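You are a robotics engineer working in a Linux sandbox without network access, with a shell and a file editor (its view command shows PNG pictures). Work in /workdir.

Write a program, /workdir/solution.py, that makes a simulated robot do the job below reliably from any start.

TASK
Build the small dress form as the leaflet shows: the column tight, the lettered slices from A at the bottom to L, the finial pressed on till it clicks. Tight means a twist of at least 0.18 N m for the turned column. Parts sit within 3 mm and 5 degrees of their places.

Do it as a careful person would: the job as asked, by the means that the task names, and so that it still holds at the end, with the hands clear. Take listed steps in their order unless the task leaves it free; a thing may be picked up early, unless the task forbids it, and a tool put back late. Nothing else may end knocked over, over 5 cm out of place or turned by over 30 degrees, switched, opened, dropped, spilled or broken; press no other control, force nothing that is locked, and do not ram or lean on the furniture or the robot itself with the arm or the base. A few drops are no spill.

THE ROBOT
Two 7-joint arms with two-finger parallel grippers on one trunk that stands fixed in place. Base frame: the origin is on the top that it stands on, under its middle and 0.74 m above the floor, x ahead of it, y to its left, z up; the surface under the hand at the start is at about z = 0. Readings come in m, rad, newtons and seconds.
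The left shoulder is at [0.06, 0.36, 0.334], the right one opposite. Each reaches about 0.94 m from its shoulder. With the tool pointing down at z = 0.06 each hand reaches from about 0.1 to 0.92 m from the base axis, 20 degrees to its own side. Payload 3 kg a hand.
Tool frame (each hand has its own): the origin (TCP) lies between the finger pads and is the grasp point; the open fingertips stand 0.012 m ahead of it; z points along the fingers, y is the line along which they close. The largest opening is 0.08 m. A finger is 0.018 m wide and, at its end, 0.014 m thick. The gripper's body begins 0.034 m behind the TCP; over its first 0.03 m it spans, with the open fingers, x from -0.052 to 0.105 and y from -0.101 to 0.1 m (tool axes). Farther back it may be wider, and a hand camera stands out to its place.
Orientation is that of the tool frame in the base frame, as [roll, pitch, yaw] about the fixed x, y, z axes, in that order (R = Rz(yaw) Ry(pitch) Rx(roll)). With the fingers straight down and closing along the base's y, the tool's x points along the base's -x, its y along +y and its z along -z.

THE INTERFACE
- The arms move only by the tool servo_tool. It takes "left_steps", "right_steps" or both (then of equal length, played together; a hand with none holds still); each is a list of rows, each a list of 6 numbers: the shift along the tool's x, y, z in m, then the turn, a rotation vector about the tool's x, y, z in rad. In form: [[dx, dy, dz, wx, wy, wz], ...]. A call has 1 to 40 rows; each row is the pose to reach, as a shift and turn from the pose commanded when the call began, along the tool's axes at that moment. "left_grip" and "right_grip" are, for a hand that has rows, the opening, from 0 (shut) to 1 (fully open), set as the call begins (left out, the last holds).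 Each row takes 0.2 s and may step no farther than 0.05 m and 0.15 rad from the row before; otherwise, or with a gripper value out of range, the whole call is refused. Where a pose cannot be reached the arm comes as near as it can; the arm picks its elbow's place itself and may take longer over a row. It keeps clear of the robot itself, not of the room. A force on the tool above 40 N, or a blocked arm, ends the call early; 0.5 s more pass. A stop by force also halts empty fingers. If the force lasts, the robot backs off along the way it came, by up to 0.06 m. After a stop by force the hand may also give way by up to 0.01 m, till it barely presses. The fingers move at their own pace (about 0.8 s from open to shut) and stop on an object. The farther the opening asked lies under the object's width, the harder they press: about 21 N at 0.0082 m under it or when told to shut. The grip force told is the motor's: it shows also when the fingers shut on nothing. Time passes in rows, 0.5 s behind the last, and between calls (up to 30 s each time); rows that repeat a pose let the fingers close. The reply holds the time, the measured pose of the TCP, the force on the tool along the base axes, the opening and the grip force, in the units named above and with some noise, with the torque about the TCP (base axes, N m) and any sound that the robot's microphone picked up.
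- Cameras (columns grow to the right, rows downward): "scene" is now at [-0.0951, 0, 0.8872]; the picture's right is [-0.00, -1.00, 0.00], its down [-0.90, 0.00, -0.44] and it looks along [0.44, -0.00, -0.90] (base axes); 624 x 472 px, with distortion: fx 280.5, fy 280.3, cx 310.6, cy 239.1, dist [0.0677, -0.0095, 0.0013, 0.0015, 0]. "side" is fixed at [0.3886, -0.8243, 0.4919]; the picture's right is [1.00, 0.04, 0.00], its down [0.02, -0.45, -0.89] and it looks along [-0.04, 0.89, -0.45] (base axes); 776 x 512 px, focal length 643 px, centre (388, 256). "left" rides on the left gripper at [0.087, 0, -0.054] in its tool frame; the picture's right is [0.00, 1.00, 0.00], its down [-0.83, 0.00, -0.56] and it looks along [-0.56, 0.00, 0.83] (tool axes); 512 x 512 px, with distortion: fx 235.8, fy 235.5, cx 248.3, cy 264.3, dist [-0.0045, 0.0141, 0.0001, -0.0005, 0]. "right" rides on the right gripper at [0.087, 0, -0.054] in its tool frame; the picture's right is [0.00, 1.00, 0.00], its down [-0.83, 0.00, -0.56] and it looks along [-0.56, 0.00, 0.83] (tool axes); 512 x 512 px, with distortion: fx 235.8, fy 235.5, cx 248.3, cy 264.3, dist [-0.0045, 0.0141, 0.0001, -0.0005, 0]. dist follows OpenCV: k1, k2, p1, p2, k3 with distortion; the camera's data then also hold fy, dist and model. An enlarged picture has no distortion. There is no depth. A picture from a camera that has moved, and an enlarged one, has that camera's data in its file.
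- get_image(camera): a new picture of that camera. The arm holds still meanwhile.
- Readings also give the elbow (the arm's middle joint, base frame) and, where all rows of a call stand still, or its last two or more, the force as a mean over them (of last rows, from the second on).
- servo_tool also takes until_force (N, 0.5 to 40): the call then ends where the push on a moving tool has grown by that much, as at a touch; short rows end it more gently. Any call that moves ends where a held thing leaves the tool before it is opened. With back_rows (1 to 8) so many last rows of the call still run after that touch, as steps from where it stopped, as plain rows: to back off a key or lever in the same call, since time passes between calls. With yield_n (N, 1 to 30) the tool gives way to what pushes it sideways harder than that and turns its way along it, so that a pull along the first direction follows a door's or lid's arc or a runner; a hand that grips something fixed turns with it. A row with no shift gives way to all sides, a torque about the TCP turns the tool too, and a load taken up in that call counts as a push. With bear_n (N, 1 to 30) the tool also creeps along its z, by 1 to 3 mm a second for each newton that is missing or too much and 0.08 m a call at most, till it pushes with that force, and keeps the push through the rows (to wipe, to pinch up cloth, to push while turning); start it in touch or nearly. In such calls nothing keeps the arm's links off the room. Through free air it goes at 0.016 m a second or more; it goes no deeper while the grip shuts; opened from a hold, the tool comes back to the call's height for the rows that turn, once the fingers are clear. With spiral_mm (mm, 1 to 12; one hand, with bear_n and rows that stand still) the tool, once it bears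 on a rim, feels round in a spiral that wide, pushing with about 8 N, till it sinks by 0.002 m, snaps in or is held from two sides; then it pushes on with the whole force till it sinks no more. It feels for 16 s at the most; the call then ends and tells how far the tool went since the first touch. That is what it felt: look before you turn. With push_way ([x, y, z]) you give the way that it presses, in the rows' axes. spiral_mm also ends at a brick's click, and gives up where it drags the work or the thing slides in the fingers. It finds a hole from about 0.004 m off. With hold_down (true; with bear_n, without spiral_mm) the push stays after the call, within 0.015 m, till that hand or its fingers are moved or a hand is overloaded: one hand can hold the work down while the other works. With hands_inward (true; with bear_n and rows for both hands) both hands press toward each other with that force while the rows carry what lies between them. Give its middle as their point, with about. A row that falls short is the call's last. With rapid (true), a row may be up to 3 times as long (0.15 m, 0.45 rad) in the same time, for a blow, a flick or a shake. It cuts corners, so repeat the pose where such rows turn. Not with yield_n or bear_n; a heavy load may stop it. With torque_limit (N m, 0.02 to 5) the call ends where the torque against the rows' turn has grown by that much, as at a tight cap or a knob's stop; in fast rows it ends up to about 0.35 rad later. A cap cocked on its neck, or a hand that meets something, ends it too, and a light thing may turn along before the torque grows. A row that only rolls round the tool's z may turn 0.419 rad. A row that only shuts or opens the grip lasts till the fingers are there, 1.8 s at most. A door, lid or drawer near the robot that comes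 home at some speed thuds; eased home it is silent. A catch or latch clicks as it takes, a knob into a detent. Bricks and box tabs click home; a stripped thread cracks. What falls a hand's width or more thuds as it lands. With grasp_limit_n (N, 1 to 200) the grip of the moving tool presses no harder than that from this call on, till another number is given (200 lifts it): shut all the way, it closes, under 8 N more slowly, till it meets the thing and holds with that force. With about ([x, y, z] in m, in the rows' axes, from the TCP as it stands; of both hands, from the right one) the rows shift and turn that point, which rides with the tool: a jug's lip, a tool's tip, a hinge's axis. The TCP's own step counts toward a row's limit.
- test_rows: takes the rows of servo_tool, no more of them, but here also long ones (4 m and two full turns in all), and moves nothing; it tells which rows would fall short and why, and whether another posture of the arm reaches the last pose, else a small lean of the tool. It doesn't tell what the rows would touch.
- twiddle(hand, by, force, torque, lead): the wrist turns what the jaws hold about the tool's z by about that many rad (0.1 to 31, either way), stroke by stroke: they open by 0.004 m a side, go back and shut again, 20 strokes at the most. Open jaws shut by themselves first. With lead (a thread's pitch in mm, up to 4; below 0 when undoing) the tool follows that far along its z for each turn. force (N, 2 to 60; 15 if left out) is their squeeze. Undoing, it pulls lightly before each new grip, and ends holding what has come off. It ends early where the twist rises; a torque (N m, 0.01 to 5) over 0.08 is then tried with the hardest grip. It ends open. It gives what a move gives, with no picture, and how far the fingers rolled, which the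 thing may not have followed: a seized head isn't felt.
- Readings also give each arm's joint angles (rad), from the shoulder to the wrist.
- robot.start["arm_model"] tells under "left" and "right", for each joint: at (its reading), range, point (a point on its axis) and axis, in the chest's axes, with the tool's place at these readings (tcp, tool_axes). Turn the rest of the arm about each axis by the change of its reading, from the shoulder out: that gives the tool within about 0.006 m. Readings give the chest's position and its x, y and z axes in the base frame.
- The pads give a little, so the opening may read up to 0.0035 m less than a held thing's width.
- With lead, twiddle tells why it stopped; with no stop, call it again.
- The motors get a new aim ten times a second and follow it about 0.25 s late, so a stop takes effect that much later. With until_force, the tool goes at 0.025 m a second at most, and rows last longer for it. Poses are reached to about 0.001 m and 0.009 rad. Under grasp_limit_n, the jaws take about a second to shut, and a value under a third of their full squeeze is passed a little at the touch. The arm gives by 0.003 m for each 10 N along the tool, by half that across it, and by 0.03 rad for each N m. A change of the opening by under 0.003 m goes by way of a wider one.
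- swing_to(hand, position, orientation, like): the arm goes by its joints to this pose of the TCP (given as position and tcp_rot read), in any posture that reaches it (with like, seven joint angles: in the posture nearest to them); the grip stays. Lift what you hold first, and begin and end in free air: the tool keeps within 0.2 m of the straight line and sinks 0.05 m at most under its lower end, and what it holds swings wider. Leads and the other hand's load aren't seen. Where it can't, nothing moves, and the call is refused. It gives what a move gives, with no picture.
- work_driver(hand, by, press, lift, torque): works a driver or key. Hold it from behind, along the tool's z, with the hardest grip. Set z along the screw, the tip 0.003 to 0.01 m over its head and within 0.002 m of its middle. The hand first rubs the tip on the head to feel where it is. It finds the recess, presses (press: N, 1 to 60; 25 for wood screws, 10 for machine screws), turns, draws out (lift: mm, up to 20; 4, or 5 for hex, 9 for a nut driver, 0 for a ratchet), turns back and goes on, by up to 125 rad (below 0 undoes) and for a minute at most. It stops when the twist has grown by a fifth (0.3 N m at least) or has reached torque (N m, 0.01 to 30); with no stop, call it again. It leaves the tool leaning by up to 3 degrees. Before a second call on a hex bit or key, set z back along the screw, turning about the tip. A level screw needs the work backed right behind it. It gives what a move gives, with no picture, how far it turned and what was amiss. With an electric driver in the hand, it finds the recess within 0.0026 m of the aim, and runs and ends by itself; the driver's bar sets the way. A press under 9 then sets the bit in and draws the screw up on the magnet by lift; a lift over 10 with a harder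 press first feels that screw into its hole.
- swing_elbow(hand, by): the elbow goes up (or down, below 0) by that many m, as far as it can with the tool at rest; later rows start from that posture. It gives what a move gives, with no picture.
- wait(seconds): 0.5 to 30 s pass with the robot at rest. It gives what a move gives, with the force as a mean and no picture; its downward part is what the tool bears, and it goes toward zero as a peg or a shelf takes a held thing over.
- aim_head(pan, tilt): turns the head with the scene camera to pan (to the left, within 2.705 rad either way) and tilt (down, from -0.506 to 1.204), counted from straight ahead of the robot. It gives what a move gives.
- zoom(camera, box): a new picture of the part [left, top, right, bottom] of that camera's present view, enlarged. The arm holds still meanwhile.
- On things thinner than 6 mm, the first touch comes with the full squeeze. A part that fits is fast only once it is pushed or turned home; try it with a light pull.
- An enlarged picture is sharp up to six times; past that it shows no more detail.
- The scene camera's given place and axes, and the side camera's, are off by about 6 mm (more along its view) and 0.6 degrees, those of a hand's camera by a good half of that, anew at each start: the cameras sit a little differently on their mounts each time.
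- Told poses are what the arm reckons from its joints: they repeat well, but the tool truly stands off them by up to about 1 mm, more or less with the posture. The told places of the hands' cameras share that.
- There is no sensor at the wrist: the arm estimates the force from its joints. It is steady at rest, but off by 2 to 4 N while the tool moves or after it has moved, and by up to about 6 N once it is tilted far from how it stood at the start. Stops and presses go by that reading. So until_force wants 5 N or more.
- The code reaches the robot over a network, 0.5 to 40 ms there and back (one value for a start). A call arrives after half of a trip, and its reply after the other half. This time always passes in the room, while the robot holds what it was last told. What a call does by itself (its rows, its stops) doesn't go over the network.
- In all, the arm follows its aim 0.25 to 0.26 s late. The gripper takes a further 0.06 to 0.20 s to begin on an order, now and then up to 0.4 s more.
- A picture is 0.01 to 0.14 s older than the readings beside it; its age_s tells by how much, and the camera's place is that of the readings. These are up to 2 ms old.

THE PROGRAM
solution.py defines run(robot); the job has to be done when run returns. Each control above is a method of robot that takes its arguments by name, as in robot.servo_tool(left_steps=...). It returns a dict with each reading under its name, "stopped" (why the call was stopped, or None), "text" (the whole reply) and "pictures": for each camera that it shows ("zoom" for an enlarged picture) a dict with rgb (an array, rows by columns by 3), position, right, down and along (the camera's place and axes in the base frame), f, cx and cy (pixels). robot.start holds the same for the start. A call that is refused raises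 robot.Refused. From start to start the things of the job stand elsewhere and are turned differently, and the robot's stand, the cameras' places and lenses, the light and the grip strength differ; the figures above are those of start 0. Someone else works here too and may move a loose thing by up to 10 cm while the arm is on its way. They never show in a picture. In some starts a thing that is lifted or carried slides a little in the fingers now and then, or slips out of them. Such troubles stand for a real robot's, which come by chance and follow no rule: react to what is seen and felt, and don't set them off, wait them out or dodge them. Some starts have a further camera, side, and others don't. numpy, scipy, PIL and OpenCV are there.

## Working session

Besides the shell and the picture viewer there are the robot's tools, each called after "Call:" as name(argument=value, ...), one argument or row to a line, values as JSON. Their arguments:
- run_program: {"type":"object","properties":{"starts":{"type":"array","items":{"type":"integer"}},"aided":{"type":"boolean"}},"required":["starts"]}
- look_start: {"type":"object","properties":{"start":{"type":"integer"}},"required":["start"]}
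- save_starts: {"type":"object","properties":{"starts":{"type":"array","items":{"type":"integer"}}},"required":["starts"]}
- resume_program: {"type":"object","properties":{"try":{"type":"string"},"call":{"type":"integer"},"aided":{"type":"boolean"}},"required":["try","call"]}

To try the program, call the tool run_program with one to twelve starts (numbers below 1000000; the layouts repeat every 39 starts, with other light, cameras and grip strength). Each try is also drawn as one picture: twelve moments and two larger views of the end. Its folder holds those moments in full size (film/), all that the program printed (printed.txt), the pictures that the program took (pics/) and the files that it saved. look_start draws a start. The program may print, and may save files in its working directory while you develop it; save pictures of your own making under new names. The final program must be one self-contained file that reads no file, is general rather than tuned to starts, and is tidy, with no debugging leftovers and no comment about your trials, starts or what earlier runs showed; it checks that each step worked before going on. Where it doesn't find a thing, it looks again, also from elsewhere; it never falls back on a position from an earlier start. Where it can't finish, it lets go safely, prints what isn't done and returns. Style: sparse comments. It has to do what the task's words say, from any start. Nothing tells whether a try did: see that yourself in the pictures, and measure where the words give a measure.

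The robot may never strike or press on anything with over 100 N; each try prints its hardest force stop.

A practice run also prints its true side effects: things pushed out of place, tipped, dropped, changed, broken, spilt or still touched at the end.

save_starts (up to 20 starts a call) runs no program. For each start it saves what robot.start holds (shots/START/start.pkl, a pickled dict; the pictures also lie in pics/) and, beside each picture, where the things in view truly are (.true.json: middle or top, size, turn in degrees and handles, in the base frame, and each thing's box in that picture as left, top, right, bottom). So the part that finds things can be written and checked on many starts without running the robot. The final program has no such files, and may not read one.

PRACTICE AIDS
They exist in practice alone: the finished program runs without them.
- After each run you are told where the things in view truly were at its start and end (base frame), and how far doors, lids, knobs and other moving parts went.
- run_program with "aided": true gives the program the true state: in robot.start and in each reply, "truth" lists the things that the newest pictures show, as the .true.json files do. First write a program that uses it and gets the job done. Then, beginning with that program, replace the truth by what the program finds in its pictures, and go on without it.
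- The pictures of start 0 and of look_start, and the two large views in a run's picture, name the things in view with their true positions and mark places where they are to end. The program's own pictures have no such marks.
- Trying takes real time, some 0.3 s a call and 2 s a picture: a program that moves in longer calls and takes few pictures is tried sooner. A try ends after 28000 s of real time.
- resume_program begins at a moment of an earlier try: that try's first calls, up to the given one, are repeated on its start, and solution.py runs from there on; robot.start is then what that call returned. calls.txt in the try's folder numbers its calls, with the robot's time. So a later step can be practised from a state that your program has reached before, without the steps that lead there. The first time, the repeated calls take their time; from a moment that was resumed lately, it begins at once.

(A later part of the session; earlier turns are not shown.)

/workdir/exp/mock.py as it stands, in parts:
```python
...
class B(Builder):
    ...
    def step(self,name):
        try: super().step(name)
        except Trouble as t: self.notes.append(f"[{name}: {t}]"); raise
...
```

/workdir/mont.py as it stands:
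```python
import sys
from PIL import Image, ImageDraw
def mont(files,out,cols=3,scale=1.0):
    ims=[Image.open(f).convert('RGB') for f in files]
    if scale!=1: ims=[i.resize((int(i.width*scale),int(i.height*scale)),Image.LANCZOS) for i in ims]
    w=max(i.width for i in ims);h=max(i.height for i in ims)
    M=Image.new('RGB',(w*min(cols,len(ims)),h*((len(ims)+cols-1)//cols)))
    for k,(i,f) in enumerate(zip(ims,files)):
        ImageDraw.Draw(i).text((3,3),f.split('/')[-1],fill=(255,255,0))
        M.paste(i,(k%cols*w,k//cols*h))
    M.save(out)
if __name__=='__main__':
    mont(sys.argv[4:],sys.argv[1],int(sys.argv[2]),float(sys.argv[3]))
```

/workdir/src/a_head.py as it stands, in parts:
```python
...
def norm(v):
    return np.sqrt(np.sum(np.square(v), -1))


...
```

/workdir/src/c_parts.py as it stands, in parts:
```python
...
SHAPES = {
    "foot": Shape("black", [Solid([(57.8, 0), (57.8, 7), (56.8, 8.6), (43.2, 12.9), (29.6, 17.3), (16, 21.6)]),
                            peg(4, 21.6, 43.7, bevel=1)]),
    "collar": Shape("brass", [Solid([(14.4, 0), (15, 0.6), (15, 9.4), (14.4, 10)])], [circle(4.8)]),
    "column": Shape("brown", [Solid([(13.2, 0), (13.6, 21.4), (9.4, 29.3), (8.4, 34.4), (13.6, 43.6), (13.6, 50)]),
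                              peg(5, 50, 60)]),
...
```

```bash
cd /workdir && sed -n 1740,2061p solution.py
```

```text
# ---------------------------------------------------------------- building

PITCH, THREAD_TURNS = 1.25 * MM, 4
# The twist that is aimed at for the column, and the least that will do.
FIRM, TIGHT = 0.3, 0.19
# How far above its seat a part may stand before it is screwed or pressed home.
PROUD = {"column": 0.008, "finial": 0.007}


class Builder(Tracker):
    """Moves the parts."""

    def __init__(self, robot):
        super().__init__(robot)
        self.unfastened, self.looked_around, self.turns, self.early_touches = set(), [], 0.0, 0

    @property
    def clicked(self):
        return bool(self.sounds & {"click", "snap"})

    def approach(self, arm, name, grip):
        """Takes the hand just over a part; gives the pose for the grip."""
        goal = self.loose[name] @ grip.tool
        hover = shift(z=frame_of(name, self.loose[name], 0.034)[:, 2].max() + 0.6 * grip.opening * abs(goal[2, 1]) - goal[2, 3])
        arm.set_opening(grip.opening or 0.05)
        self.travel(arm, hover @ goal)
        goal = self.locate(arm, name) @ grip.tool
        arm.go(shift(z=-0.016) @ hover @ goal)
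        return goal

    def pick(self, arm, name, grip):
        goal = self.approach(arm, name, grip)
        try:
            arm.line(goal, 0.005, until_force=8)
            if arm.now[2, 3] > goal[2, 3] + 0.003:
                raise Trouble(f"something is in the way of the fingers at {name}")
            if self.in_sight(name, [arm.now])[0]:
                goal = self.locate(arm, name) @ grip.tool
            arm.settle(goal, (0, 0, 0), MM)
            arm.set_opening(0)
            if not -0.005 < arm.gap - grip.width < 0.003:
                raise Trouble(f"the fingers did not close on {name}")
        except Trouble:
            arm.set_opening(grip.opening)
            raise
        part = inv(arm.now) @ self.loose.pop(name)
        part[1, 3] = 0.0 if SHAPES[name].round and abs(part[1, 2]) < 0.7 else inv(grip.tool)[1, 3]
        arm.hold, self.missing[name] = Hold(name, part, arm.gap), goal[:3, 3]
        arm.lift(0.03, 0.012)

    def release(self, arm):
        """Opens the fingers and lifts them clear."""
        hold, arm.hold = arm.hold, None
        clear = frame_of(hold.name, arm.now @ hold.part, 0.028)[:, 2].max()
        arm.set_opening(min(hold.width + 0.016, OPEN))
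        arm.lift(max(clear - arm.now[2, 3], 0.02))

    def lower(self, arm, target, force, step=0.0025):
        """Lowers the held part till it bears; gives how far above the target it then is."""
        goal = target @ inv(arm.hold.part)
        arm.lift(goal[2, 3] - arm.now[2, 3] - 0.003, step, until_force=force)
        return (arm.now @ arm.hold.part)[2, 3] - target[2, 3]

    def set_down(self, arm, target):
        name = arm.hold.name
        self.travel(arm, shift(z=0.045) @ target @ inv(arm.hold.part))
        with contextlib.suppress(Unseen):
            self.gauge_hold(arm)
        # A part that has turned in the fingers is put straight only if the hand has room to lean.
        if self.relief().headroom(arm, arm.postures([target @ inv(arm.hold.part)], arm.posture)[0], arm.gap)[0] < -MM:
            target = SHAPES[name].resting(SHAPES[name].footing(target), arm.now @ arm.hold.part)
        arm.go(shift(z=0.04) @ target @ inv(arm.hold.part))
        early = self.lower(arm, target, 7, 0.004) > 0.005
        # An early touch at place after place means that the part hangs lower than thought.
        if early and self.early_touches < 2:
            self.early_touches += 1
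            self.ground = self.ground.with_parts({name: target @ shift(z=MM - SHAPES[name].seat)})
            raise Trouble(f"something is in the way under {name}")
        self.early_touches = 0
        arm.lift(MM)
        self.release(arm)
        if lies_flat(target) and not early:
            self.note(name, target)
        else:
            self.lose(name, target[:3, 3])

    def slide_along(self, arm, name, touch, target):
        """Presses a fingertip on a part and draws it over the table."""
        goal = self.approach(arm, name, touch)
        move = (target - self.loose[name])[:2, 3]
        arm.set_opening(touch.opening)
        arm.line(shift(z=-0.004) @ goal, 0.002, until_force=6)
        self.lose(name, target[:3, 3])
        arm.lift(-0.002)
        arm.line(pose(arm.now[:3, 3] + np.r_[move, 0], arm.aim[:3, :3]), 0.005, until_force=15)
        arm.lift(0.03)

    def put_away(self, arm):
        """Sets the held part down at a free place."""
        name, part, _ = arm.hold
        places = self.resting_places(name, arm.now[:3, 3] * (1, 1, 0))
        for turn in (np.eye(4), inv(level(arm.now @ part)) @ arm.now @ part, DOWN @ part) if places else ():
            targets = [SHAPES[name].resting(T[:3, 3], spin(yaw_of(T)) @ turn) for T, _ in places]
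            poses = np.array(targets) @ inv(part)
            costs = self.efforts(arm, shift(z=0.004) @ poses, arm.gap + 0.016, self.relief()) + [cost for _, cost in places]
            if np.isfinite(costs.min()):
                self.failed.append((arm, poses[costs.argmin()]))
                self.set_down(arm, targets[costs.argmin()])
                return self.failed.pop()
        raise NoWay(f"{name} cannot be put down")

    def lookout(self, arm, goal, name):
        """A pose near goal from which the camera sees the top of the named part past the load."""
        shape = SHAPES[name]
        points = apply(self.built[name], shape.points[shape.points[:, 2] >= shape.rim])
        steps = grid((0, -0.03, -0.055, -0.08, -0.105), (0, -0.04, 0.04), (0.045, 0.075, 0.11))
        poses = [pose(apply(spin(yaw_of(goal)), step)) @ goal for step in steps]
        costs = 0.4 * self.efforts(arm, poses, arm.gap, self.relief()) + 2 * norm(steps * (1, 2, 1))
        for k, T in enumerate(poses):
            framed = arm.camera.plain.shows(arm.camera.plain.pixels(apply(inv(T @ arm.mount), points)), 25)
            hidden = arm.hides(apply(arm.now @ inv(T), points), apply(arm.now, CAMERA_PLACE))
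            costs[k] += 2 * np.mean(hidden | ~framed)
        return poses[costs.argmin()]

    def fit_on(self, arm, target):
        """Lowers the held part onto the pins of the tower; gives its seat, as this hand measures it, and the gap left."""
        name = arm.hold.name
        pin = PINS.get(name, under(name))
        for force, nudges in ((8, [(0, 0)]), (14, [(0, 0)]), (12, [(0, 0), (1, 0), (-1, 0), (0, 1), (0, -1)])):
            self.travel(arm, self.lookout(arm, target @ inv(arm.hold.part), pin))
            rise = np.clip(self.gauge_tower(arm, pin), -2.5 * MM, 2.5 * MM)
            self.gauge_hold(arm)
            seat = self.tower(name)[name]
            depth = self.built[pin][2, 3] + SHAPES[pin].height - seat[2, 3]
            plumb = np.clip((self.built["foot"] - seat)[:2, 3] / 2, -0.4 * MM, 0.4 * MM)
            target = shift(z=rise) @ (seat if name in SLICES else pose(seat[:3, 3], target[:3, :3]))
            above = shift(*plumb, depth + 0.003) @ target @ inv(arm.hold.part)
            arm.go(shift(z=0.012) @ above, above)
            for nudge in 1.8 * MM * np.array(nudges):
                arm.settle(shift(*nudge) @ above, arm.hold.part[:3, 3], 0.5 * MM)
                left = self.lower(arm, target, force)
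                if left < PROUD.get(name, 0.002) or self.clicked:
                    return target, left
                arm.lift(depth + 0.004 - left, 0.008)
            arm.lift(0.01)
        raise Trouble(f"{name} does not go onto {pin}")

    def mount(self, arm, target):
        name = arm.hold.name
        self.sounds.clear()
        target, left = self.fit_on(arm, target)
        self.release(arm)
        T, agreement = self.measure(arm, name, [target @ shift(z=left)], ON_TOWER)
        if not self.clicked and (agreement < LIKELY or T[2, 3] - target[2, 3] > PROUD.get(name, 0.0025)):
            raise Lost(name, target[:3, 3])
        self.built[name] = pose(self.tower(name)[name][:3, 3], target[:3, :3])
        self.unfastened |= {name} & set(PROUD)
        del self.missing[name]

    def longest_stroke(self):
        """The arm that can roll farthest on the column, the yaw at which it begins, and how far it gets."""
        place = apply(self.built["column"], upright_grips("column")[0].tool[:3, 3])
        strokes = []
        for arm in self.ready_arms:
            yaws = arm.bearing(place) + arm.side * arm.middle_roll + np.linspace(2.2, -2.2, 23)
            costs = self.efforts(arm, [tool_pose(place, yaw) for yaw in yaws], 0.04, self.relief(built={}))
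            for run, in ndimage.find_objects(ndimage.label(np.isfinite(costs))[0]):
                merit = np.ptp(yaws[run]) - costs[run].mean() - norm(arm.now[:3, 3] - place)
                strokes.append((merit, arm, yaws[run][0], np.ptp(yaws[run])))
        if not any(stroke[3] > 0.7 for stroke in strokes):
            raise NoWay("no hand can turn the column")
        return max((stroke for stroke in strokes if stroke[3] > 0.7), key=lambda stroke: stroke[0])[1:]

    def screw(self):
        """Runs the column down in long strokes, till it is seated and the twist stops stroke after stroke."""
        arm, yaw, stroke = self.longest_stroke()
        grip, proud, stops, twist = upright_grips("column")[0], 0.004, 0, FIRM

        def first_pose():
            return tool_pose(self.built["column"][:3, 3] + grip.tool[:3, 3] + (0, 0, proud), yaw)

        arm.set_opening(grip.opening)
        self.travel(arm, shift(z=0.04) @ first_pose())
        self.make_way(arm, arm.posture + np.outer((-0.6, 0, 0.6), (-1, 0, 1, 0, -0.5, 0, 0)))
        for _ in range(5 + int(50 / stroke)):
            proud = self.gauge_tower(arm, "column", proud)
            arm.go(first_pose())
            arm.settle(first_pose(), (0, 0, 0), 0.8 * MM)
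            try:
                arm.set_opening(0)
                # Bearing down keeps the foot from turning along.
                arm.lift(-0.002)
                if arm.read("contact_force")[2] < 10:
                    arm.lift(-0.002)
                sink = np.clip(proud, 0, PITCH * stroke / (2 * np.pi))
                rolled, resisted = arm.roll(stroke, 0.08 if stops else 0.15 if proud < 1.6 * MM else 0.4, sink, torque_limit=twist)
            finally:
                arm.set_opening(grip.opening)
            self.turns += rolled / (2 * np.pi)
            seated, run_down = proud < 2 * MM, self.turns > THREAD_TURNS
            stops = stops + 1 if seated and resisted else 0
            # A stop before the thread's end may be mere rubbing; no stop after it means that the fingers slide.
            if stops >= (2 if run_down else 6):
                self.unfastened.remove("column")
                return arm.lift(0.045)
            if seated and run_down and not stops:
                twist = max(twist - 0.04, TIGHT)
            arm.roll(-rolled, 0.4)
        raise Trouble("the column does not come tight")

    def press(self):
        """Presses the finial home with a fingertip."""
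        top = apply(self.built["finial"], (0, 0, SHAPES["finial"].height + TIP))
        poses = [tool_pose(top, yaw) for yaw in AROUND]
        costs = [self.efforts(arm, poses, 0.0, self.relief(built={})) + [0.2 * sum(apart(arm.now, T)) for T in poses]
                 for arm in self.ready_arms]
        which, k = np.unravel_index(np.argmin(costs), np.shape(costs))
        arm = self.ready_arms[which]
        self.travel(arm, shift(z=0.03) @ poses[k])
        proud = self.gauge_tower(arm, "finial", 0.003)
        top = apply(self.built["finial"], (0, 0, SHAPES["finial"].height + TIP))
        above = tool_pose(top + (0, 0, proud + 0.004), AROUND[k]) @ shift(y=0.005)
        arm.set_opening(0)
        arm.go(above)
        for force in (15, 25, 35):
            arm.lift(top[2] - arm.now[2, 3] - 0.012, 0.001, until_force=force)
            arm.go(above)
            if self.clicked:
                break
        arm.lift(0.02, opening=0.04)
        proud = self.gauge_tower(arm, "finial")
        if not self.clicked or proud > PROUD["finial"] / 2:
            raise Trouble("the finial does not click home")
        self.unfastened.remove("finial")

    def carry_out(self, plan):
        _, name, arm, grip, target, use = plan
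        self.failed.append((arm, self.loose[name] @ grip.tool))
        if use == SLIDE:
            self.slide_along(arm, name, grip, target)
        else:
            self.pick(arm, name, grip)
            (self.mount if use == MOUNT else self.set_down)(arm, target)
            self.failed.pop()
            self.least_gap = LEAST_GAP

    def back_off(self):
        """Lifts the hands over everything that may have moved."""
        top = max(T[2, 3] + SHAPES[name].height for name, T in self.built.items())
        for arm in self.arms:
            with contextlib.suppress(Trouble):
                self.rise(arm, max(top, 0.07) + 0.08)

    def step(self, name):
        """Sets right what went wrong before, then moves or fastens one part."""
        if self.tower_in_doubt:
            return self.find_tower()
        for arm in self.arms:
            if arm.hold:
                self.put_away(arm)
        for lost in set(self.missing) - (self.checked - {name}):
            self.checked.add(lost)
            return self.find(lost)
        if self.buried in self.loose and self.hemmed_in(self.buried):
            return self.carry_out(self.make_room(self.buried))
        self.buried = None
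        for later in set(self.loose) - self.checked - {name}:
            self.checked.add(later)
            if self.hemmed_in(later) and (plan := self.detour(later)).arm:
                return self.carry_out(plan)
        if name in self.built:
            return self.screw() if name == "column" else self.press()
        plan, place = self.plan(name), self.loose[name][:3, 3]
        if plan.arm is None and all(norm(place - seen) > 0.03 for seen in self.looked_around):
            self.look_around(place)
            return self.looked_around.append(place)
        return self.carry_out(plan if plan.arm else self.make_room(name))

    def todo(self):
        return [name for name in ORDER if name not in self.built or name in self.unfastened]

    def assemble(self):
        steps, troubles = Counter(), Counter()
        while self.todo():
            name = self.todo()[0]
            steps[name] += 1
            if steps[name] > 50:
                raise Trouble(f"{name} gets no nearer to its place")
            try:
                self.step(name)
            except Trouble as trouble:
                if isinstance(trouble, Lost):
                    self.lose(*trouble.args)
                troubles[name] += 1
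                if troubles[name] > 20:
                    raise
                print(f"Trying again: {trouble}.")
                self.back_off()

    def stand_clear(self):
        for arm in self.arms:
            with contextlib.suppress(Trouble):
                if arm.hold:
                    self.put_away(arm)
            with contextlib.suppress(Trouble):
                if arm.hold:
                    arm.lift(-arm.now[2, 3], 0.004, until_force=7)
                    self.release(arm)
            with contextlib.suppress(Trouble):
                self.travel(arm, arm.parks[0])


def run(robot):
    builder = Builder(robot)
    try:
        builder.survey()
        builder.assemble()
    except Trouble as trouble:
        print(f"Stopped: {trouble}.")
    finally:
        builder.stand_clear()
        print("Not done: " + ", ".join(builder.todo()) if builder.todo() else "The dress form is built.")
```

Call:
run_program(
  starts=[401001,412004,423007,434010,445013,456016,467019,478022,489025,500028,511031,522034],
)

```text
start 401001: the program ran to its end; ended at 619 s after 533 calls; force stops 0; side effects: none; picture: runs/049_start401001/film.png
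truly, at the start (base frame, m): form foot middle [0.46, 0.081, 0.022], turned -173.0 degrees; column collar middle [0.273, -0.068, 0.005], turned 163.0 degrees; hip plate middle [0.454, 0.405, 0.011], turned 11.0 degrees; form slice middle [0.335, 0.19, 0.01], turned -176.0 degrees; form slice middle [0.164, -0.194, 0.01], turned -84.0 degrees; form slice middle [0.197, 0.389, 0.01], turned 158.0 degrees; form slice middle [0.358, -0.06, 0.01], turned 105.0 degrees; form slice middle [0.5, 0.309, 0.01], turned -123.0 degrees; form slice middle [0.408, -0.197, 0.01], turned 64.0 degrees; form slice middle [0.428, 0.201, 0.01], turned 115.0 degrees; form slice middle [0.158, 0.001, 0.01], turned 52.0 degrees; form slice middle [0.361, 0.3, 0.01], turned -97.0 degrees; form slice middle [0.306, -0.257, 0.01], turned 148.0 degrees; form slice middle [0.163, 0.118, 0.01], turned -130.0 degrees; form slice middle [0.493, -0.114, 0.011], turned 8.0 degrees; form neck middle [0.29, 0.331, 0.019], turned 28.0 degrees
truly, at the end (base frame, m): form foot middle [0.46, 0.081, 0.022], turned -172.0 degrees; column collar middle [0.46, 0.081, 0.027], turned 154.0 degrees; hip plate middle [0.461, 0.083, 0.092], turned -22.0 degrees; form slice middle [0.462, 0.083, 0.106], turned -22.0 degrees; form slice middle [0.462, 0.084, 0.119], turned -22.0 degrees; form slice middle [0.462, 0.083, 0.132], turned -22.0 degrees; form slice middle [0.462, 0.081, 0.145], turned -22.0 degrees; form slice middle [0.461, 0.08, 0.158], turned -22.0 degrees; form slice middle [0.461, 0.08, 0.171], turned -22.0 degrees; form slice middle [0.461, 0.079, 0.184], turned -22.0 degrees; form slice middle [0.461, 0.079, 0.197], turned -22.0 degrees; form slice middle [0.46, 0.077, 0.21], turned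 -22.0 degrees; form slice middle [0.461, 0.079, 0.223], turned -22.0 degrees; form slice middle [0.462, 0.082, 0.236], turned -22.0 degrees; form slice middle [0.462, 0.083, 0.25], turned -22.0 degrees; form neck middle [0.461, 0.082, 0.271], turned 14.0 degrees
The dress form is built.

start 412004: the program ran to its end; ended at 634 s after 535 calls; force stops 0; side effects: none; picture: runs/049_start412004/film.png
truly, at the start (base frame, m): form foot middle [0.372, -0.055, 0.022], turned 83.0 degrees; column collar middle [0.207, 0.024, 0.005], turned 25.0 degrees; hip plate middle [0.491, -0.047, 0.011], turned 72.0 degrees; form slice middle [0.375, 0.067, 0.01], turned -159.0 degrees; form slice middle [0.262, -0.341, 0.01], turned -107.0 degrees; form slice middle [0.123, 0.222, 0.01], turned -10.0 degrees; form slice middle [0.376, -0.174, 0.01], turned -176.0 degrees; form slice middle [0.439, 0.217, 0.01], turned -102.0 degrees; form slice middle [0.491, -0.357, 0.01], turned -77.0 degrees; form slice middle [0.481, 0.061, 0.01], turned -97.0 degrees; form slice middle [0.224, -0.2, 0.01], turned 27.0 degrees; form slice middle [0.353, 0.204, 0.01], turned -95.0 degrees; form slice middle [0.353, -0.269, 0.01], turned 82.0 degrees; form slice middle [0.251, 0.095, 0.01], turned -180.0 degrees; form slice middle [0.491, -0.222, 0.011], turned 36.0 degrees; form neck middle [0.359, 0.318, 0.019], turned -104.0 degrees
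truly, at the end (base frame, m): form foot middle [0.372, -0.055, 0.022], turned 84.0 degrees; column collar middle [0.373, -0.055, 0.027], turned 48.0 degrees; hip plate middle [0.372, -0.053, 0.092], turned 0.0 degrees; form slice middle [0.372, -0.053, 0.106], turned 1.0 degrees; form slice middle [0.373, -0.052, 0.119], turned 0.0 degrees; form slice middle [0.373, -0.053, 0.132], turned 0.0 degrees; form slice middle [0.373, -0.054, 0.145], turned 0.0 degrees; form slice middle [0.373, -0.055, 0.158], turned 0.0 degrees; form slice middle [0.373, -0.055, 0.171], turned 0.0 degrees; form slice middle [0.373, -0.056, 0.184], turned 0.0 degrees; form slice middle [0.373, -0.057, 0.197], turned 0.0 degrees; form slice middle [0.373, -0.059, 0.21], turned 1.0 degrees; form slice middle [0.373, -0.057, 0.223], turned 0.0 degrees; form slice middle [0.373, -0.054, 0.236], turned 1.0 degrees; form slice middle [0.373, -0.053, 0.25], turned 1.0 degrees; form neck middle [0.373, -0.054, 0.271], turned -118.0 degrees
The dress form is built.

start 423007: the program ran to its end; ended at 675 s after 556 calls; force stops 0; side effects: none; picture: runs/049_start423007/film.png
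truly, at the start (base frame, m): form foot middle [0.372, -0.056, 0.022], turned -85.0 degrees; column collar middle [0.123, 0.079, 0.005], turned 77.0 degrees; hip plate middle [0.482, 0.023, 0.011], turned 95.0 degrees; form slice middle [0.376, 0.074, 0.01], turned -88.0 degrees; form slice middle [0.186, -0.288, 0.01], turned 163.0 degrees; form slice middle [0.299, 0.217, 0.01], turned -58.0 degrees; form slice middle [0.375, -0.158, 0.01], turned -179.0 degrees; form slice middle [0.541, 0.258, 0.01], turned -164.0 degrees; form slice middle [0.445, -0.28, 0.01], turned -73.0 degrees; form slice middle [0.395, 0.202, 0.01], turned 116.0 degrees; form slice middle [0.196, -0.11, 0.01], turned 102.0 degrees; form slice middle [0.403, 0.329, 0.01], turned 152.0 degrees; form slice middle [0.308, -0.244, 0.01], turned -80.0 degrees; form slice middle [0.224, 0.1, 0.01], turned 7.0 degrees; form slice middle [0.484, -0.108, 0.011], turned 97.0 degrees; form neck middle [0.189, 0.0, 0.019], turned 114.0 degrees
truly, at the end (base frame, m): form foot middle [0.372, -0.057, 0.022], turned -80.0 degrees; column collar middle [0.372, -0.057, 0.027], turned 69.0 degrees; hip plate middle [0.371, -0.058, 0.092], turned 136.0 degrees; form slice middle [0.372, -0.058, 0.106], turned 136.0 degrees; form slice middle [0.371, -0.059, 0.119], turned 135.0 degrees; form slice middle [0.372, -0.058, 0.132], turned 136.0 degrees; form slice middle [0.373, -0.058, 0.145], turned 136.0 degrees; form slice middle [0.373, -0.057, 0.158], turned 136.0 degrees; form slice middle [0.374, -0.057, 0.171], turned 135.0 degrees; form slice middle [0.374, -0.056, 0.184], turned 135.0 degrees; form slice middle [0.375, -0.056, 0.197], turned 135.0 degrees; form slice middle [0.377, -0.054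, 0.21], turned 136.0 degrees; form slice middle [0.375, -0.056, 0.223], turned 136.0 degrees; form slice middle [0.372, -0.058, 0.236], turned 136.0 degrees; form slice middle [0.372, -0.058, 0.25], turned 136.0 degrees; form neck middle [0.373, -0.057, 0.271], turned 149.0 degrees
Trying again: neck has moved or fallen.
The dress form is built.

start 434010: the program ran to its end; ended at 579 s after 504 calls; force stops 0; side effects: none; picture: runs/049_start434010/film.png
truly, at the start (base frame, m): form foot middle [0.353, -0.049, 0.022], turned -84.0 degrees; column collar middle [0.175, -0.118, 0.005], turned 14.0 degrees; hip plate middle [0.482, -0.083, 0.011], turned 177.0 degrees; form slice middle [0.409, 0.087, 0.01], turned -79.0 degrees; form slice middle [0.27, -0.338, 0.01], turned 170.0 degrees; form slice middle [0.166, 0.208, 0.01], turned -66.0 degrees; form slice middle [0.351, -0.229, 0.01], turned -103.0 degrees; form slice middle [0.527, 0.212, 0.01], turned -134.0 degrees; form slice middle [0.535, -0.37, 0.01], turned -25.0 degrees; form slice middle [0.491, -0.006, 0.01], turned 95.0 degrees; form slice middle [0.218, -0.19, 0.01], turned -84.0 degrees; form slice middle [0.316, 0.08, 0.01], turned -75.0 degrees; form slice middle [0.392, -0.334, 0.01], turned -135.0 degrees; form slice middle [0.145, 0.04, 0.01], turned 89.0 degrees; form slice middle [0.47, -0.178, 0.011], turned -144.0 degrees; form neck middle [0.247, 0.267, 0.019], turned -38.0 degrees
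truly, at the end (base frame, m): form foot middle [0.353, -0.047, 0.022], turned -85.0 degrees; column collar middle [0.353, -0.047, 0.027], turned 38.0 degrees; hip plate middle [0.353, -0.049, 0.092], turned 180.0 degrees; form slice middle [0.353, -0.049, 0.106], turned 180.0 degrees; form slice middle [0.353, -0.05, 0.119], turned 180.0 degrees; form slice middle [0.353, -0.049, 0.132], turned 180.0 degrees; form slice middle [0.353, -0.048, 0.145], turned 180.0 degrees; form slice middle [0.353, -0.046, 0.158], turned 180.0 degrees; form slice middle [0.353, -0.046, 0.171], turned 180.0 degrees; form slice middle [0.352, -0.045, 0.184], turned 179.0 degrees; form slice middle [0.352, -0.045, 0.197], turned 179.0 degrees; form slice middle [0.352, -0.042, 0.21], turned 179.0 degrees; form slice middle [0.352, -0.045, 0.223], turned 179.0 degrees; form slice middle [0.353, -0.048, 0.236], turned 179.0 degrees; form slice middle [0.352, -0.048, 0.25], turned 179.0 degrees; form neck middle [0.353, -0.047, 0.271], turned -58.0 degrees
The dress form is built.

start 445013: the program ran to its end; ended at 653 s after 552 calls; force stops 0; side effects: none; picture: runs/049_start445013/film.png
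truly, at the start (base frame, m): form foot middle [0.377, -0.063, 0.022], turned -90.0 degrees; column collar middle [0.263, -0.041, 0.005], turned 162.0 degrees; hip plate middle [0.482, -0.015, 0.011], turned -88.0 degrees; form slice middle [0.384, 0.089, 0.01], turned 115.0 degrees; form slice middle [0.281, -0.403, 0.01], turned -74.0 degrees; form slice middle [0.148, 0.234, 0.01], turned 118.0 degrees; form slice middle [0.33, -0.212, 0.01], turned 107.0 degrees; form slice middle [0.484, 0.194, 0.01], turned 20.0 degrees; form slice middle [0.517, -0.36, 0.01], turned 170.0 degrees; form slice middle [0.476, 0.079, 0.01], turned -89.0 degrees; form slice middle [0.235, -0.269, 0.01], turned -61.0 degrees; form slice middle [0.346, 0.231, 0.01], turned 120.0 degrees; form slice middle [0.386, -0.345, 0.01], turned 73.0 degrees; form slice middle [0.165, 0.0, 0.01], turned 171.0 degrees; form slice middle [0.443, -0.224, 0.011], turned -10.0 degrees; form neck middle [0.14, 0.105, 0.019], turned 57.0 degrees
truly, at the end (base frame, m): form foot middle [0.377, -0.063, 0.022], turned -94.0 degrees; column collar middle [0.376, -0.063, 0.027], turned 168.0 degrees; hip plate middle [0.378, -0.062, 0.092], turned -45.0 degrees; form slice middle [0.377, -0.062, 0.106], turned -45.0 degrees; form slice middle [0.378, -0.061, 0.119], turned -45.0 degrees; form slice middle [0.377, -0.062, 0.132], turned -45.0 degrees; form slice middle [0.377, -0.062, 0.145], turned -45.0 degrees; form slice middle [0.376, -0.063, 0.158], turned -45.0 degrees; form slice middle [0.376, -0.063, 0.171], turned -46.0 degrees; form slice middle [0.375, -0.064, 0.184], turned -46.0 degrees; form slice middle [0.374, -0.064, 0.197], turned -46.0 degrees; form slice middle [0.372, -0.066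, 0.21], turned -46.0 degrees; form slice middle [0.374, -0.065, 0.223], turned -46.0 degrees; form slice middle [0.376, -0.062, 0.236], turned -46.0 degrees; form slice middle [0.377, -0.062, 0.25], turned -46.0 degrees; form neck middle [0.377, -0.062, 0.271], turned 129.0 degrees
Trying again: I has moved or fallen.
The dress form is built.

start 456016: the program ran to its end; ended at 586 s after 500 calls; force stops 0; side effects: none; picture: runs/049_start456016/film.png
truly, at the start (base frame, m): form foot middle [0.402, -0.132, 0.022], turned -176.0 degrees; column collar middle [0.242, -0.021, 0.005], turned 140.0 degrees; hip plate middle [0.457, 0.267, 0.011], turned -150.0 degrees; form slice middle [0.412, -0.001, 0.01], turned 62.0 degrees; form slice middle [0.297, -0.347, 0.01], turned 90.0 degrees; form slice middle [0.284, 0.139, 0.01], turned 174.0 degrees; form slice middle [0.385, -0.253, 0.01], turned 169.0 degrees; form slice middle [0.503, 0.157, 0.01], turned -92.0 degrees; form slice middle [0.473, -0.349, 0.01], turned 3.0 degrees; form slice middle [0.5, 0.062, 0.01], turned 104.0 degrees; form slice middle [0.188, -0.368, 0.01], turned -94.0 degrees; form slice middle [0.404, 0.135, 0.01], turned -77.0 degrees; form slice middle [0.381, -0.394, 0.01], turned -88.0 degrees; form slice middle [0.161, 0.048, 0.01], turned 88.0 degrees; form slice middle [0.494, -0.272, 0.011], turned 102.0 degrees; form neck middle [0.133, 0.203, 0.019], turned 157.0 degrees
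truly, at the end (base frame, m): form foot middle [0.402, -0.131, 0.022], turned -174.0 degrees; column collar middle [0.402, -0.131, 0.027], turned 148.0 degrees; hip plate middle [0.401, -0.13, 0.092], turned 23.0 degrees; form slice middle [0.401, -0.13, 0.106], turned 23.0 degrees; form slice middle [0.401, -0.13, 0.119], turned 23.0 degrees; form slice middle [0.402, -0.13, 0.132], turned 22.0 degrees; form slice middle [0.402, -0.131, 0.145], turned 22.0 degrees; form slice middle [0.402, -0.132, 0.158], turned 22.0 degrees; form slice middle [0.402, -0.132, 0.171], turned 22.0 degrees; form slice middle [0.402, -0.132, 0.184], turned 22.0 degrees; form slice middle [0.403, -0.133, 0.197], turned 22.0 degrees; form slice middle [0.404, -0.136, 0.21], turned 22.0 degrees; form slice middle [0.403, -0.133, 0.223], turned 22.0 degrees; form slice middle [0.402, -0.13, 0.236], turned 22.0 degrees; form slice middle [0.402, -0.129, 0.25], turned 22.0 degrees; form neck middle [0.403, -0.13, 0.271], turned 108.0 degrees
Trying again: H has moved or fallen.
The dress form is built.

start 467019: the program ran to its end; ended at 664 s after 559 calls; force stops 0; side effects: none; picture: runs/049_start467019/film.png
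truly, at the start (base frame, m): form foot middle [0.415, -0.109, 0.022], turned -79.0 degrees; column collar middle [0.402, 0.243, 0.005], turned -77.0 degrees; hip plate middle [0.258, -0.101, 0.011], turned 53.0 degrees; form slice middle [0.348, 0.037, 0.01], turned -99.0 degrees; form slice middle [0.216, -0.429, 0.01], turned 167.0 degrees; form slice middle [0.164, 0.109, 0.01], turned 125.0 degrees; form slice middle [0.332, -0.258, 0.01], turned -152.0 degrees; form slice middle [0.494, 0.099, 0.01], turned -106.0 degrees; form slice middle [0.486, -0.36, 0.01], turned -110.0 degrees; form slice middle [0.474, 0.007, 0.01], turned 172.0 degrees; form slice middle [0.178, -0.303, 0.01], turned 165.0 degrees; form slice middle [0.382, 0.162, 0.01], turned 72.0 degrees; form slice middle [0.317, -0.362, 0.01], turned -79.0 degrees; form slice middle [0.186, 0.0, 0.01], turned 3.0 degrees; form slice middle [0.442, -0.269, 0.011], turned -56.0 degrees; form neck middle [0.295, 0.152, 0.019], turned 50.0 degrees
truly, at the end (base frame, m): form foot middle [0.416, -0.109, 0.022], turned -81.0 degrees; column collar middle [0.416, -0.109, 0.027], turned -105.0 degrees; hip plate middle [0.416, -0.107, 0.092], turned 23.0 degrees; form slice middle [0.416, -0.108, 0.106], turned 23.0 degrees; form slice middle [0.415, -0.107, 0.119], turned 23.0 degrees; form slice middle [0.416, -0.108, 0.132], turned 23.0 degrees; form slice middle [0.417, -0.109, 0.145], turned 23.0 degrees; form slice middle [0.417, -0.11, 0.158], turned 23.0 degrees; form slice middle [0.418, -0.11, 0.171], turned 23.0 degrees; form slice middle [0.418, -0.111, 0.184], turned 24.0 degrees; form slice middle [0.418, -0.112, 0.197], turned 23.0 degrees; form slice middle [0.419, -0.114, 0.21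], turned 23.0 degrees; form slice middle [0.418, -0.112, 0.223], turned 23.0 degrees; form slice middle [0.417, -0.109, 0.236], turned 23.0 degrees; form slice middle [0.417, -0.108, 0.25], turned 23.0 degrees; form neck middle [0.417, -0.109, 0.271], turned 24.0 degrees
Trying again: B has moved or fallen.
Trying again: it found no way there; nothing moved.
The dress form is built.

start 478022: the program ran to its end; ended at 670 s after 572 calls; force stops 0; side effects: none; picture: runs/049_start478022/film.png
truly, at the start (base frame, m): form foot middle [0.369, 0.029, 0.022], turned 74.0 degrees; column collar middle [0.143, -0.044, 0.005], turned -22.0 degrees; hip plate middle [0.493, 0.025, 0.011], turned -103.0 degrees; form slice middle [0.367, 0.189, 0.01], turned -93.0 degrees; form slice middle [0.135, -0.21, 0.01], turned 22.0 degrees; form slice middle [0.208, 0.277, 0.01], turned 83.0 degrees; form slice middle [0.375, -0.115, 0.01], turned -146.0 degrees; form slice middle [0.552, 0.381, 0.01], turned -157.0 degrees; form slice middle [0.41, -0.252, 0.01], turned 159.0 degrees; form slice middle [0.48, 0.189, 0.01], turned -138.0 degrees; form slice middle [0.237, -0.112, 0.01], turned -91.0 degrees; form slice middle [0.352, 0.328, 0.01], turned 178.0 degrees; form slice middle [0.31, -0.211, 0.01], turned 160.0 degrees; form slice middle [0.229, 0.115, 0.01], turned -58.0 degrees; form slice middle [0.468, -0.119, 0.011], turned -103.0 degrees; form neck middle [0.334, 0.432, 0.019], turned 110.0 degrees
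truly, at the end (base frame, m): form foot middle [0.369, 0.029, 0.022], turned 76.0 degrees; column collar middle [0.369, 0.029, 0.027], turned -50.0 degrees; hip plate middle [0.37, 0.027, 0.092], turned -158.0 degrees; form slice middle [0.37, 0.027, 0.106], turned -158.0 degrees; form slice middle [0.37, 0.026, 0.119], turned -158.0 degrees; form slice middle [0.37, 0.027, 0.132], turned -158.0 degrees; form slice middle [0.369, 0.027, 0.145], turned -158.0 degrees; form slice middle [0.369, 0.029, 0.158], turned -158.0 degrees; form slice middle [0.369, 0.029, 0.171], turned -157.0 degrees; form slice middle [0.369, 0.03, 0.184], turned -157.0 degrees; form slice middle [0.368, 0.031, 0.197], turned -157.0 degrees; form slice middle [0.367, 0.033, 0.21], turned -157.0 degrees; form slice middle [0.369, 0.031, 0.223], turned -158.0 degrees; form slice middle [0.37, 0.028, 0.236], turned -158.0 degrees; form slice middle [0.37, 0.028, 0.25], turned -158.0 degrees; form neck middle [0.37, 0.029, 0.271], turned 72.0 degrees
The dress form is built.

start 489025: the program ran to its end; ended at 681 s after 566 calls; force stops 0; side effects: none; picture: runs/049_start489025/film.png
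truly, at the start (base frame, m): form foot middle [0.362, 0.105, 0.022], turned -80.0 degrees; column collar middle [0.499, 0.295, 0.005], turned -90.0 degrees; hip plate middle [0.495, 0.097, 0.011], turned -102.0 degrees; form slice middle [0.313, 0.253, 0.01], turned -106.0 degrees; form slice middle [0.191, -0.227, 0.01], turned -8.0 degrees; form slice middle [0.287, 0.387, 0.01], turned 166.0 degrees; form slice middle [0.377, -0.025, 0.01], turned -180.0 degrees; form slice middle [0.499, 0.4, 0.01], turned -105.0 degrees; form slice middle [0.534, -0.174, 0.01], turned 86.0 degrees; form slice middle [0.49, 0.199, 0.01], turned -71.0 degrees; form slice middle [0.098, 0.028, 0.01], turned 60.0 degrees; form slice middle [0.399, 0.396, 0.01], turned 28.0 degrees; form slice middle [0.334, -0.117, 0.01], turned -68.0 degrees; form slice middle [0.136, 0.166, 0.01], turned 144.0 degrees; form slice middle [0.436, -0.099, 0.011], turned 159.0 degrees; form neck middle [0.183, 0.41, 0.019], turned -77.0 degrees
truly, at the end (base frame, m): form foot middle [0.362, 0.104, 0.022], turned -77.0 degrees; column collar middle [0.362, 0.104, 0.027], turned -167.0 degrees; hip plate middle [0.362, 0.106, 0.092], turned 0.0 degrees; form slice middle [0.362, 0.106, 0.106], turned 0.0 degrees; form slice middle [0.363, 0.107, 0.119], turned 0.0 degrees; form slice middle [0.363, 0.106, 0.132], turned 1.0 degrees; form slice middle [0.363, 0.105, 0.145], turned 0.0 degrees; form slice middle [0.363, 0.104, 0.158], turned 0.0 degrees; form slice middle [0.363, 0.103, 0.171], turned 1.0 degrees; form slice middle [0.363, 0.103, 0.184], turned 1.0 degrees; form slice middle [0.363, 0.102, 0.197], turned 0.0 degrees; form slice middle [0.363, 0.099, 0.21], turned 0.0 degrees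; form slice middle [0.363, 0.101, 0.223], turned 0.0 degrees; form slice middle [0.363, 0.104, 0.236], turned 0.0 degrees; form slice middle [0.363, 0.105, 0.25], turned 0.0 degrees; form neck middle [0.363, 0.104, 0.271], turned -145.0 degrees
Trying again: C has moved or fallen.
The dress form is built.

start 500028: the program ran to its end; ended at 616 s after 512 calls; force stops 0; side effects: none; picture: runs/049_start500028/film.png
truly, at the start (base frame, m): form foot middle [0.357, 0.042, 0.022], turned -94.0 degrees; column collar middle [0.289, 0.207, 0.005], turned -150.0 degrees; hip plate middle [0.484, 0.001, 0.011], turned -90.0 degrees; form slice middle [0.375, 0.172, 0.01], turned -93.0 degrees; form slice middle [0.242, -0.249, 0.01], turned -136.0 degrees; form slice middle [0.257, 0.311, 0.01], turned -118.0 degrees; form slice middle [0.339, -0.108, 0.01], turned -16.0 degrees; form slice middle [0.463, 0.333, 0.01], turned 170.0 degrees; form slice middle [0.559, -0.248, 0.01], turned 76.0 degrees; form slice middle [0.478, 0.158, 0.01], turned 165.0 degrees; form slice middle [0.149, -0.103, 0.01], turned 139.0 degrees; form slice middle [0.356, 0.334, 0.01], turned 115.0 degrees; form slice middle [0.396, -0.252, 0.01], turned -47.0 degrees; form slice middle [0.208, 0.112, 0.01], turned -105.0 degrees; form slice middle [0.483, -0.11, 0.011], turned 63.0 degrees; form neck middle [0.13, 0.143, 0.019], turned -136.0 degrees
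truly, at the end (base frame, m): form foot middle [0.358, 0.042, 0.022], turned -94.0 degrees; column collar middle [0.358, 0.042, 0.027], turned -160.0 degrees; hip plate middle [0.358, 0.04, 0.092], turned -179.0 degrees; form slice middle [0.358, 0.04, 0.106], turned -179.0 degrees; form slice middle [0.358, 0.039, 0.119], turned -179.0 degrees; form slice middle [0.358, 0.04, 0.132], turned -179.0 degrees; form slice middle [0.358, 0.041, 0.145], turned -180.0 degrees; form slice middle [0.358, 0.043, 0.158], turned 180.0 degrees; form slice middle [0.358, 0.043, 0.171], turned 180.0 degrees; form slice middle [0.358, 0.044, 0.184], turned 180.0 degrees; form slice middle [0.358, 0.045, 0.197], turned 180.0 degrees; form slice middle [0.358, 0.047, 0.21], turned 180.0 degrees; form slice middle [0.359, 0.045, 0.223], turned 179.0 degrees; form slice middle [0.359, 0.042, 0.236], turned 179.0 degrees; form slice middle [0.359, 0.04, 0.25], turned 179.0 degrees; form neck middle [0.359, 0.041, 0.271], turned -151.0 degrees
The dress form is built.

start 511031: the program ran to its end; ended at 701 s after 580 calls; force stops 0; side effects: none; picture: runs/049_start511031/film.png
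truly, at the start (base frame, m): form foot middle [0.348, 0.014, 0.022], turned -97.0 degrees; column collar middle [0.103, 0.164, 0.005], turned -105.0 degrees; hip plate middle [0.478, -0.006, 0.011], turned -93.0 degrees; form slice middle [0.321, 0.142, 0.01], turned 85.0 degrees; form slice middle [0.313, -0.254, 0.01], turned -71.0 degrees; form slice middle [0.246, 0.383, 0.01], turned -155.0 degrees; form slice middle [0.387, -0.108, 0.01], turned -23.0 degrees; form slice middle [0.452, 0.243, 0.01], turned -3.0 degrees; form slice middle [0.532, -0.304, 0.01], turned -54.0 degrees; form slice middle [0.468, 0.132, 0.01], turned -22.0 degrees; form slice middle [0.174, -0.146, 0.01], turned -106.0 degrees; form slice middle [0.349, 0.274, 0.01], turned -92.0 degrees; form slice middle [0.426, -0.267, 0.01], turned 168.0 degrees; form slice middle [0.202, 0.079, 0.01], turned 158.0 degrees; form slice middle [0.474, -0.149, 0.011], turned -109.0 degrees; form neck middle [0.09, 0.221, 0.019], turned -48.0 degrees
truly, at the end (base frame, m): form foot middle [0.348, 0.014, 0.022], turned -94.0 degrees; column collar middle [0.348, 0.014, 0.027], turned -105.0 degrees; hip plate middle [0.348, 0.012, 0.092], turned -157.0 degrees; form slice middle [0.348, 0.012, 0.106], turned -157.0 degrees; form slice middle [0.349, 0.011, 0.119], turned -157.0 degrees; form slice middle [0.349, 0.012, 0.132], turned -157.0 degrees; form slice middle [0.349, 0.012, 0.145], turned -157.0 degrees; form slice middle [0.348, 0.013, 0.158], turned -157.0 degrees; form slice middle [0.348, 0.014, 0.171], turned -157.0 degrees; form slice middle [0.347, 0.014, 0.184], turned -157.0 degrees; form slice middle [0.347, 0.014, 0.197], turned -156.0 degrees; form slice middle [0.346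, 0.017, 0.21], turned -156.0 degrees; form slice middle [0.347, 0.015, 0.223], turned -156.0 degrees; form slice middle [0.349, 0.012, 0.236], turned -156.0 degrees; form slice middle [0.349, 0.012, 0.25], turned -156.0 degrees; form neck middle [0.349, 0.013, 0.271], turned -14.0 degrees
Trying again: collar has moved or fallen.
The dress form is built.

start 522034: the program ran to its end; ended at 576 s after 493 calls; force stops 0; side effects: none; picture: runs/049_start522034/film.png
truly, at the start (base frame, m): form foot middle [0.376, 0.004, 0.022], turned -90.0 degrees; column collar middle [0.276, 0.395, 0.005], turned 161.0 degrees; hip plate middle [0.486, 0.019, 0.011], turned -90.0 degrees; form slice middle [0.357, 0.158, 0.01], turned -31.0 degrees; form slice middle [0.263, -0.274, 0.01], turned 179.0 degrees; form slice middle [0.293, 0.319, 0.01], turned -160.0 degrees; form slice middle [0.362, -0.14, 0.01], turned 119.0 degrees; form slice middle [0.548, 0.349, 0.01], turned -161.0 degrees; form slice middle [0.457, -0.257, 0.01], turned -76.0 degrees; form slice middle [0.47, 0.186, 0.01], turned 166.0 degrees; form slice middle [0.275, -0.062, 0.01], turned 88.0 degrees; form slice middle [0.394, 0.34, 0.01], turned -102.0 degrees; form slice middle [0.373, -0.252, 0.01], turned -74.0 degrees; form slice middle [0.241, 0.105, 0.01], turned 80.0 degrees; form slice middle [0.467, -0.17, 0.011], turned 145.0 degrees; form neck middle [0.086, 0.168, 0.019], turned 10.0 degrees
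truly, at the end (base frame, m): form foot middle [0.377, 0.004, 0.022], turned -89.0 degrees; column collar middle [0.376, 0.003, 0.027], turned -95.0 degrees; hip plate middle [0.377, 0.002, 0.092], turned -158.0 degrees; form slice middle [0.377, 0.002, 0.106], turned -158.0 degrees; form slice middle [0.378, 0.001, 0.119], turned -158.0 degrees; form slice middle [0.377, 0.002, 0.132], turned -158.0 degrees; form slice middle [0.377, 0.003, 0.145], turned -158.0 degrees; form slice middle [0.376, 0.004, 0.158], turned -158.0 degrees; form slice middle [0.376, 0.004, 0.171], turned -158.0 degrees; form slice middle [0.376, 0.005, 0.184], turned -158.0 degrees; form slice middle [0.376, 0.005, 0.197], turned -158.0 degrees; form slice middle [0.375, 0.007, 0.21], turned -158.0 degrees; form slice middle [0.376, 0.005, 0.223], turned -158.0 degrees; form slice middle [0.377, 0.002, 0.236], turned -159.0 degrees; form slice middle [0.378, 0.001, 0.25], turned -159.0 degrees; form neck middle [0.377, 0.003, 0.271], turned 53.0 degrees
The dress form is built.
```

```bash
cd /workdir && sed -n 248,278p solution.py; python3 mont.py /tmp/a.png 6 0.35 $(for d in runs/049_*; do ls $d/pics/*_zoom.png | sort -V | tail -1; done)
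```

```text
    "L": [[-112, -88, -240, -87, -241, 86, -206, 86, -206, -61, -112, -61]],
}
# Half length, depth to the front and depth to the back of the oval plates, in mm.
OVALS = {"hip": (41, 24, 27), "A": (43, 26, 29), "B": (43.5, 26, 30.5), "C": (42, 25.5, 28.5), "D": (38.5, 24, 25),
         "E": (34, 22.5, 21), "F": (30, 21, 18.5), "G": (32, 23, 19.5), "H": (35, 27, 21.5), "I": (37.5, 33, 23),
         "J": (39.5, 29, 24), "K": (44.5, 21.5, 22.5), "L": (31, 15.5, 18)}


def peg(radius, base, top, x=0.0, bevel=1.15):
    return Solid([(radius, base), (radius, top - 1.7 * bevel), (radius - bevel, top)], x=x)


def plate(name):
    top = 13.5 if name == "hip" else 12.5
    pegs = [peg(5, top, top + 9.1)] if name == "L" else [peg(4.47, top, top + 7.2, 15), peg(2.97, top, top + 7.2, -15)]
    return Shape("brown" if name == "hip" else "tan", [Solid([(1, 0), (1, top)], OVALS[name] + (2.36,))] + pegs,
                 [np.array(line) / 10 for line in LETTERS.get(name, ())], bevel=0.5)


SHAPES = {
    "foot": Shape("black", [Solid([(57.8, 0), (57.8, 7), (56.8, 8.6), (43.2, 12.9), (29.6, 17.3), (16, 21.6)]),
                            peg(4, 21.6, 43.7, bevel=1)]),
    "collar": Shape("brass", [Solid([(14.4, 0), (15, 0.6), (15, 9.4), (14.4, 10)])], [circle(4.8)]),
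    "column": Shape("brown", [Solid([(13.2, 0), (13.6, 21.4), (9.4, 29.3), (8.4, 34.4), (13.6, 43.6), (13.6, 50)]),
                              peg(5, 50, 60)]),
    "neck": Shape("tan", [Solid([(14, 0), (12.5, 7), (12, 20)]), peg(3, 20, 38, bevel=0.8)]),
    "ring": Shape("red", [Solid([(12.9, 0), (13.5, 0.6), (13.5, 7.4), (12.9, 8)])], [circle(3.7)]),
    "finial": Shape("brown", [Solid([(7.1, 0), (8.5, 1.9), (8.5, 13), (7, 18.1), (2, 22.1)])]),
    **{name: plate(name) for name in OVALS},
}
```

```bash
cd /workdir && cat > /tmp/off.py <<'EOF'
import sys; sys.path.insert(0,'/workdir')
import numpy as np, solution as S
D={
401001:(-22,"460 81 461 83 462 83 462 84 462 83 462 81 461 80 461 80 461 79 461 79 460 77 461 79 462 82 462 83 461 82"),
412004:(0.3,"372 -55 372 -53 372 -53 373 -52 373 -53 373 -54 373 -55 373 -55 373 -56 373 -57 373 -59 373 -57 373 -54 373 -53 373 -54"),
423007:(135.6,"372 -57 371 -58 372 -58 371 -59 372 -58 373 -58 373 -57 374 -57 374 -56 375 -56 377 -54 375 -56 372 -58 372 -58 373 -57"),
434010:(179.5,"353 -47 353 -49 353 -49 353 -50 353 -49 353 -48 353 -46 353 -46 352 -45 352 -45 352 -42 352 -45 353 -48 352 -48 353 -47"),
445013:(-45.5,"377 -63 378 -62 377 -62 378 -61 377 -62 377 -62 376 -63 376 -63 375 -64 374 -64 372 -66 374 -65 376 -62 377 -62 377 -62"),
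456016:(22.3,"402 -131 401 -130 401 -130 401 -130 402 -130 402 -131 402 -132 402 -132 402 -132 403 -133 404 -136 403 -133 402 -130 402 -129 403 -130"),
467019:(23,"416 -109 416 -107 416 -108 415 -107 416 -108 417 -109 417 -110 418 -110 418 -111 418 -112 419 -114 418 -112 417 -109 417 -108 417 -109"),
478022:(-157.7,"369 29 370 27 370 27 370 26 370 27 369 27 369 29 369 29 369 30 368 31 367 33 369 31 370 28 370 28 370 29"),
489025:(0.2,"362 104 362 106 362 106 363 107 363 106 363 105 363 104 363 103 363 103 363 102 363 99 363 101 363 104 363 105 363 104"),
500028:(180,"358 42 358 40 358 40 358 39 358 40 358 41 358 43 358 43 358 44 358 45 358 47 359 45 359 42 359 40 359 41"),
511031:(-156.6,"348 14 348 12 348 12 349 11 349 12 349 12 348 13 348 14 347 14 347 14 346 17 347 15 349 12 349 12 349 13"),
522034:(-158,"377 4 377 2 377 2 378 1 377 2 377 3 376 4 376 4 376 5 376 5 375 7 376 5 377 2 378 1 377 3"),
}
names=["hip"]+list("ABCDEFGHIJKL")+["neck"]
mid={n:(S.SHAPES[n].points[:,:2].min(0)+S.SHAPES[n].points[:,:2].max(0))/2*1000 for n in names}
print({n:np.round(m,1).tolist() for n,m in mid.items()})
for s,(yaw,t) in D.items():
    P=np.array(t.split(),float).reshape(-1,2)
    best=None
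    for flip in (0,180):
        a=np.radians(yaw+flip); R=np.array([[np.cos(a),-np.sin(a)],[np.sin(a),np.cos(a)]])
        ax=np.array([p-R@mid[n] for p,n in zip(P[1:],names)])
        off=np.linalg.norm(ax-P[0],axis=1); step=np.linalg.norm(np.diff(ax,axis=0),axis=1)
        if best is None or step.sum()<best[2].sum(): best=(flip,off,step)
    print(s,"frame",best[0],"max off foot axis %.1f (%s)"%(best[1].max(),names[best[1].argmax()]),"max off part below %.1f"%best[2].max())
EOF
python3 /tmp/off.py
```

```text
{'hip': [0.0, 1.5], 'A': [0.0, 1.5], 'B': [0.0, 2.2], 'C': [0.0, 1.5], 'D': [0.0, 0.5], 'E': [0.0, -0.8], 'F': [0.0, -1.3], 'G': [0.0, -1.7], 'H': [0.0, -2.7], 'I': [0.0, -5.0], 'J': [0.0, -2.5], 'K': [0.0, 0.5], 'L': [0.0, 1.3], 'neck': [0.0, 0.0]}
401001 frame 0 max off foot axis 2.1 (H) max off part below 1.1
412004 frame 0 max off foot axis 1.6 (F) max off part below 1.0
423007 frame 0 max off foot axis 1.6 (I) max off part below 1.0
434010 frame 0 max off foot axis 1.3 (H) max off part below 1.2
445013 frame 0 max off foot axis 1.5 (I) max off part below 1.3
456016 frame 0 max off foot axis 1.4 (neck) max off part below 1.0
467019 frame 0 max off foot axis 1.5 (F) max off part below 1.0
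478022 frame 0 max off foot axis 1.5 (D) max off part below 1.1
489025 frame 0 max off foot axis 1.3 (B) max off part below 1.0
500028 frame 0 max off foot axis 1.4 (neck) max off part below 1.2
511031 frame 0 max off foot axis 2.5 (H) max off part below 1.0
522034 frame 0 max off foot axis 1.9 (L) max off part below 1.0
```

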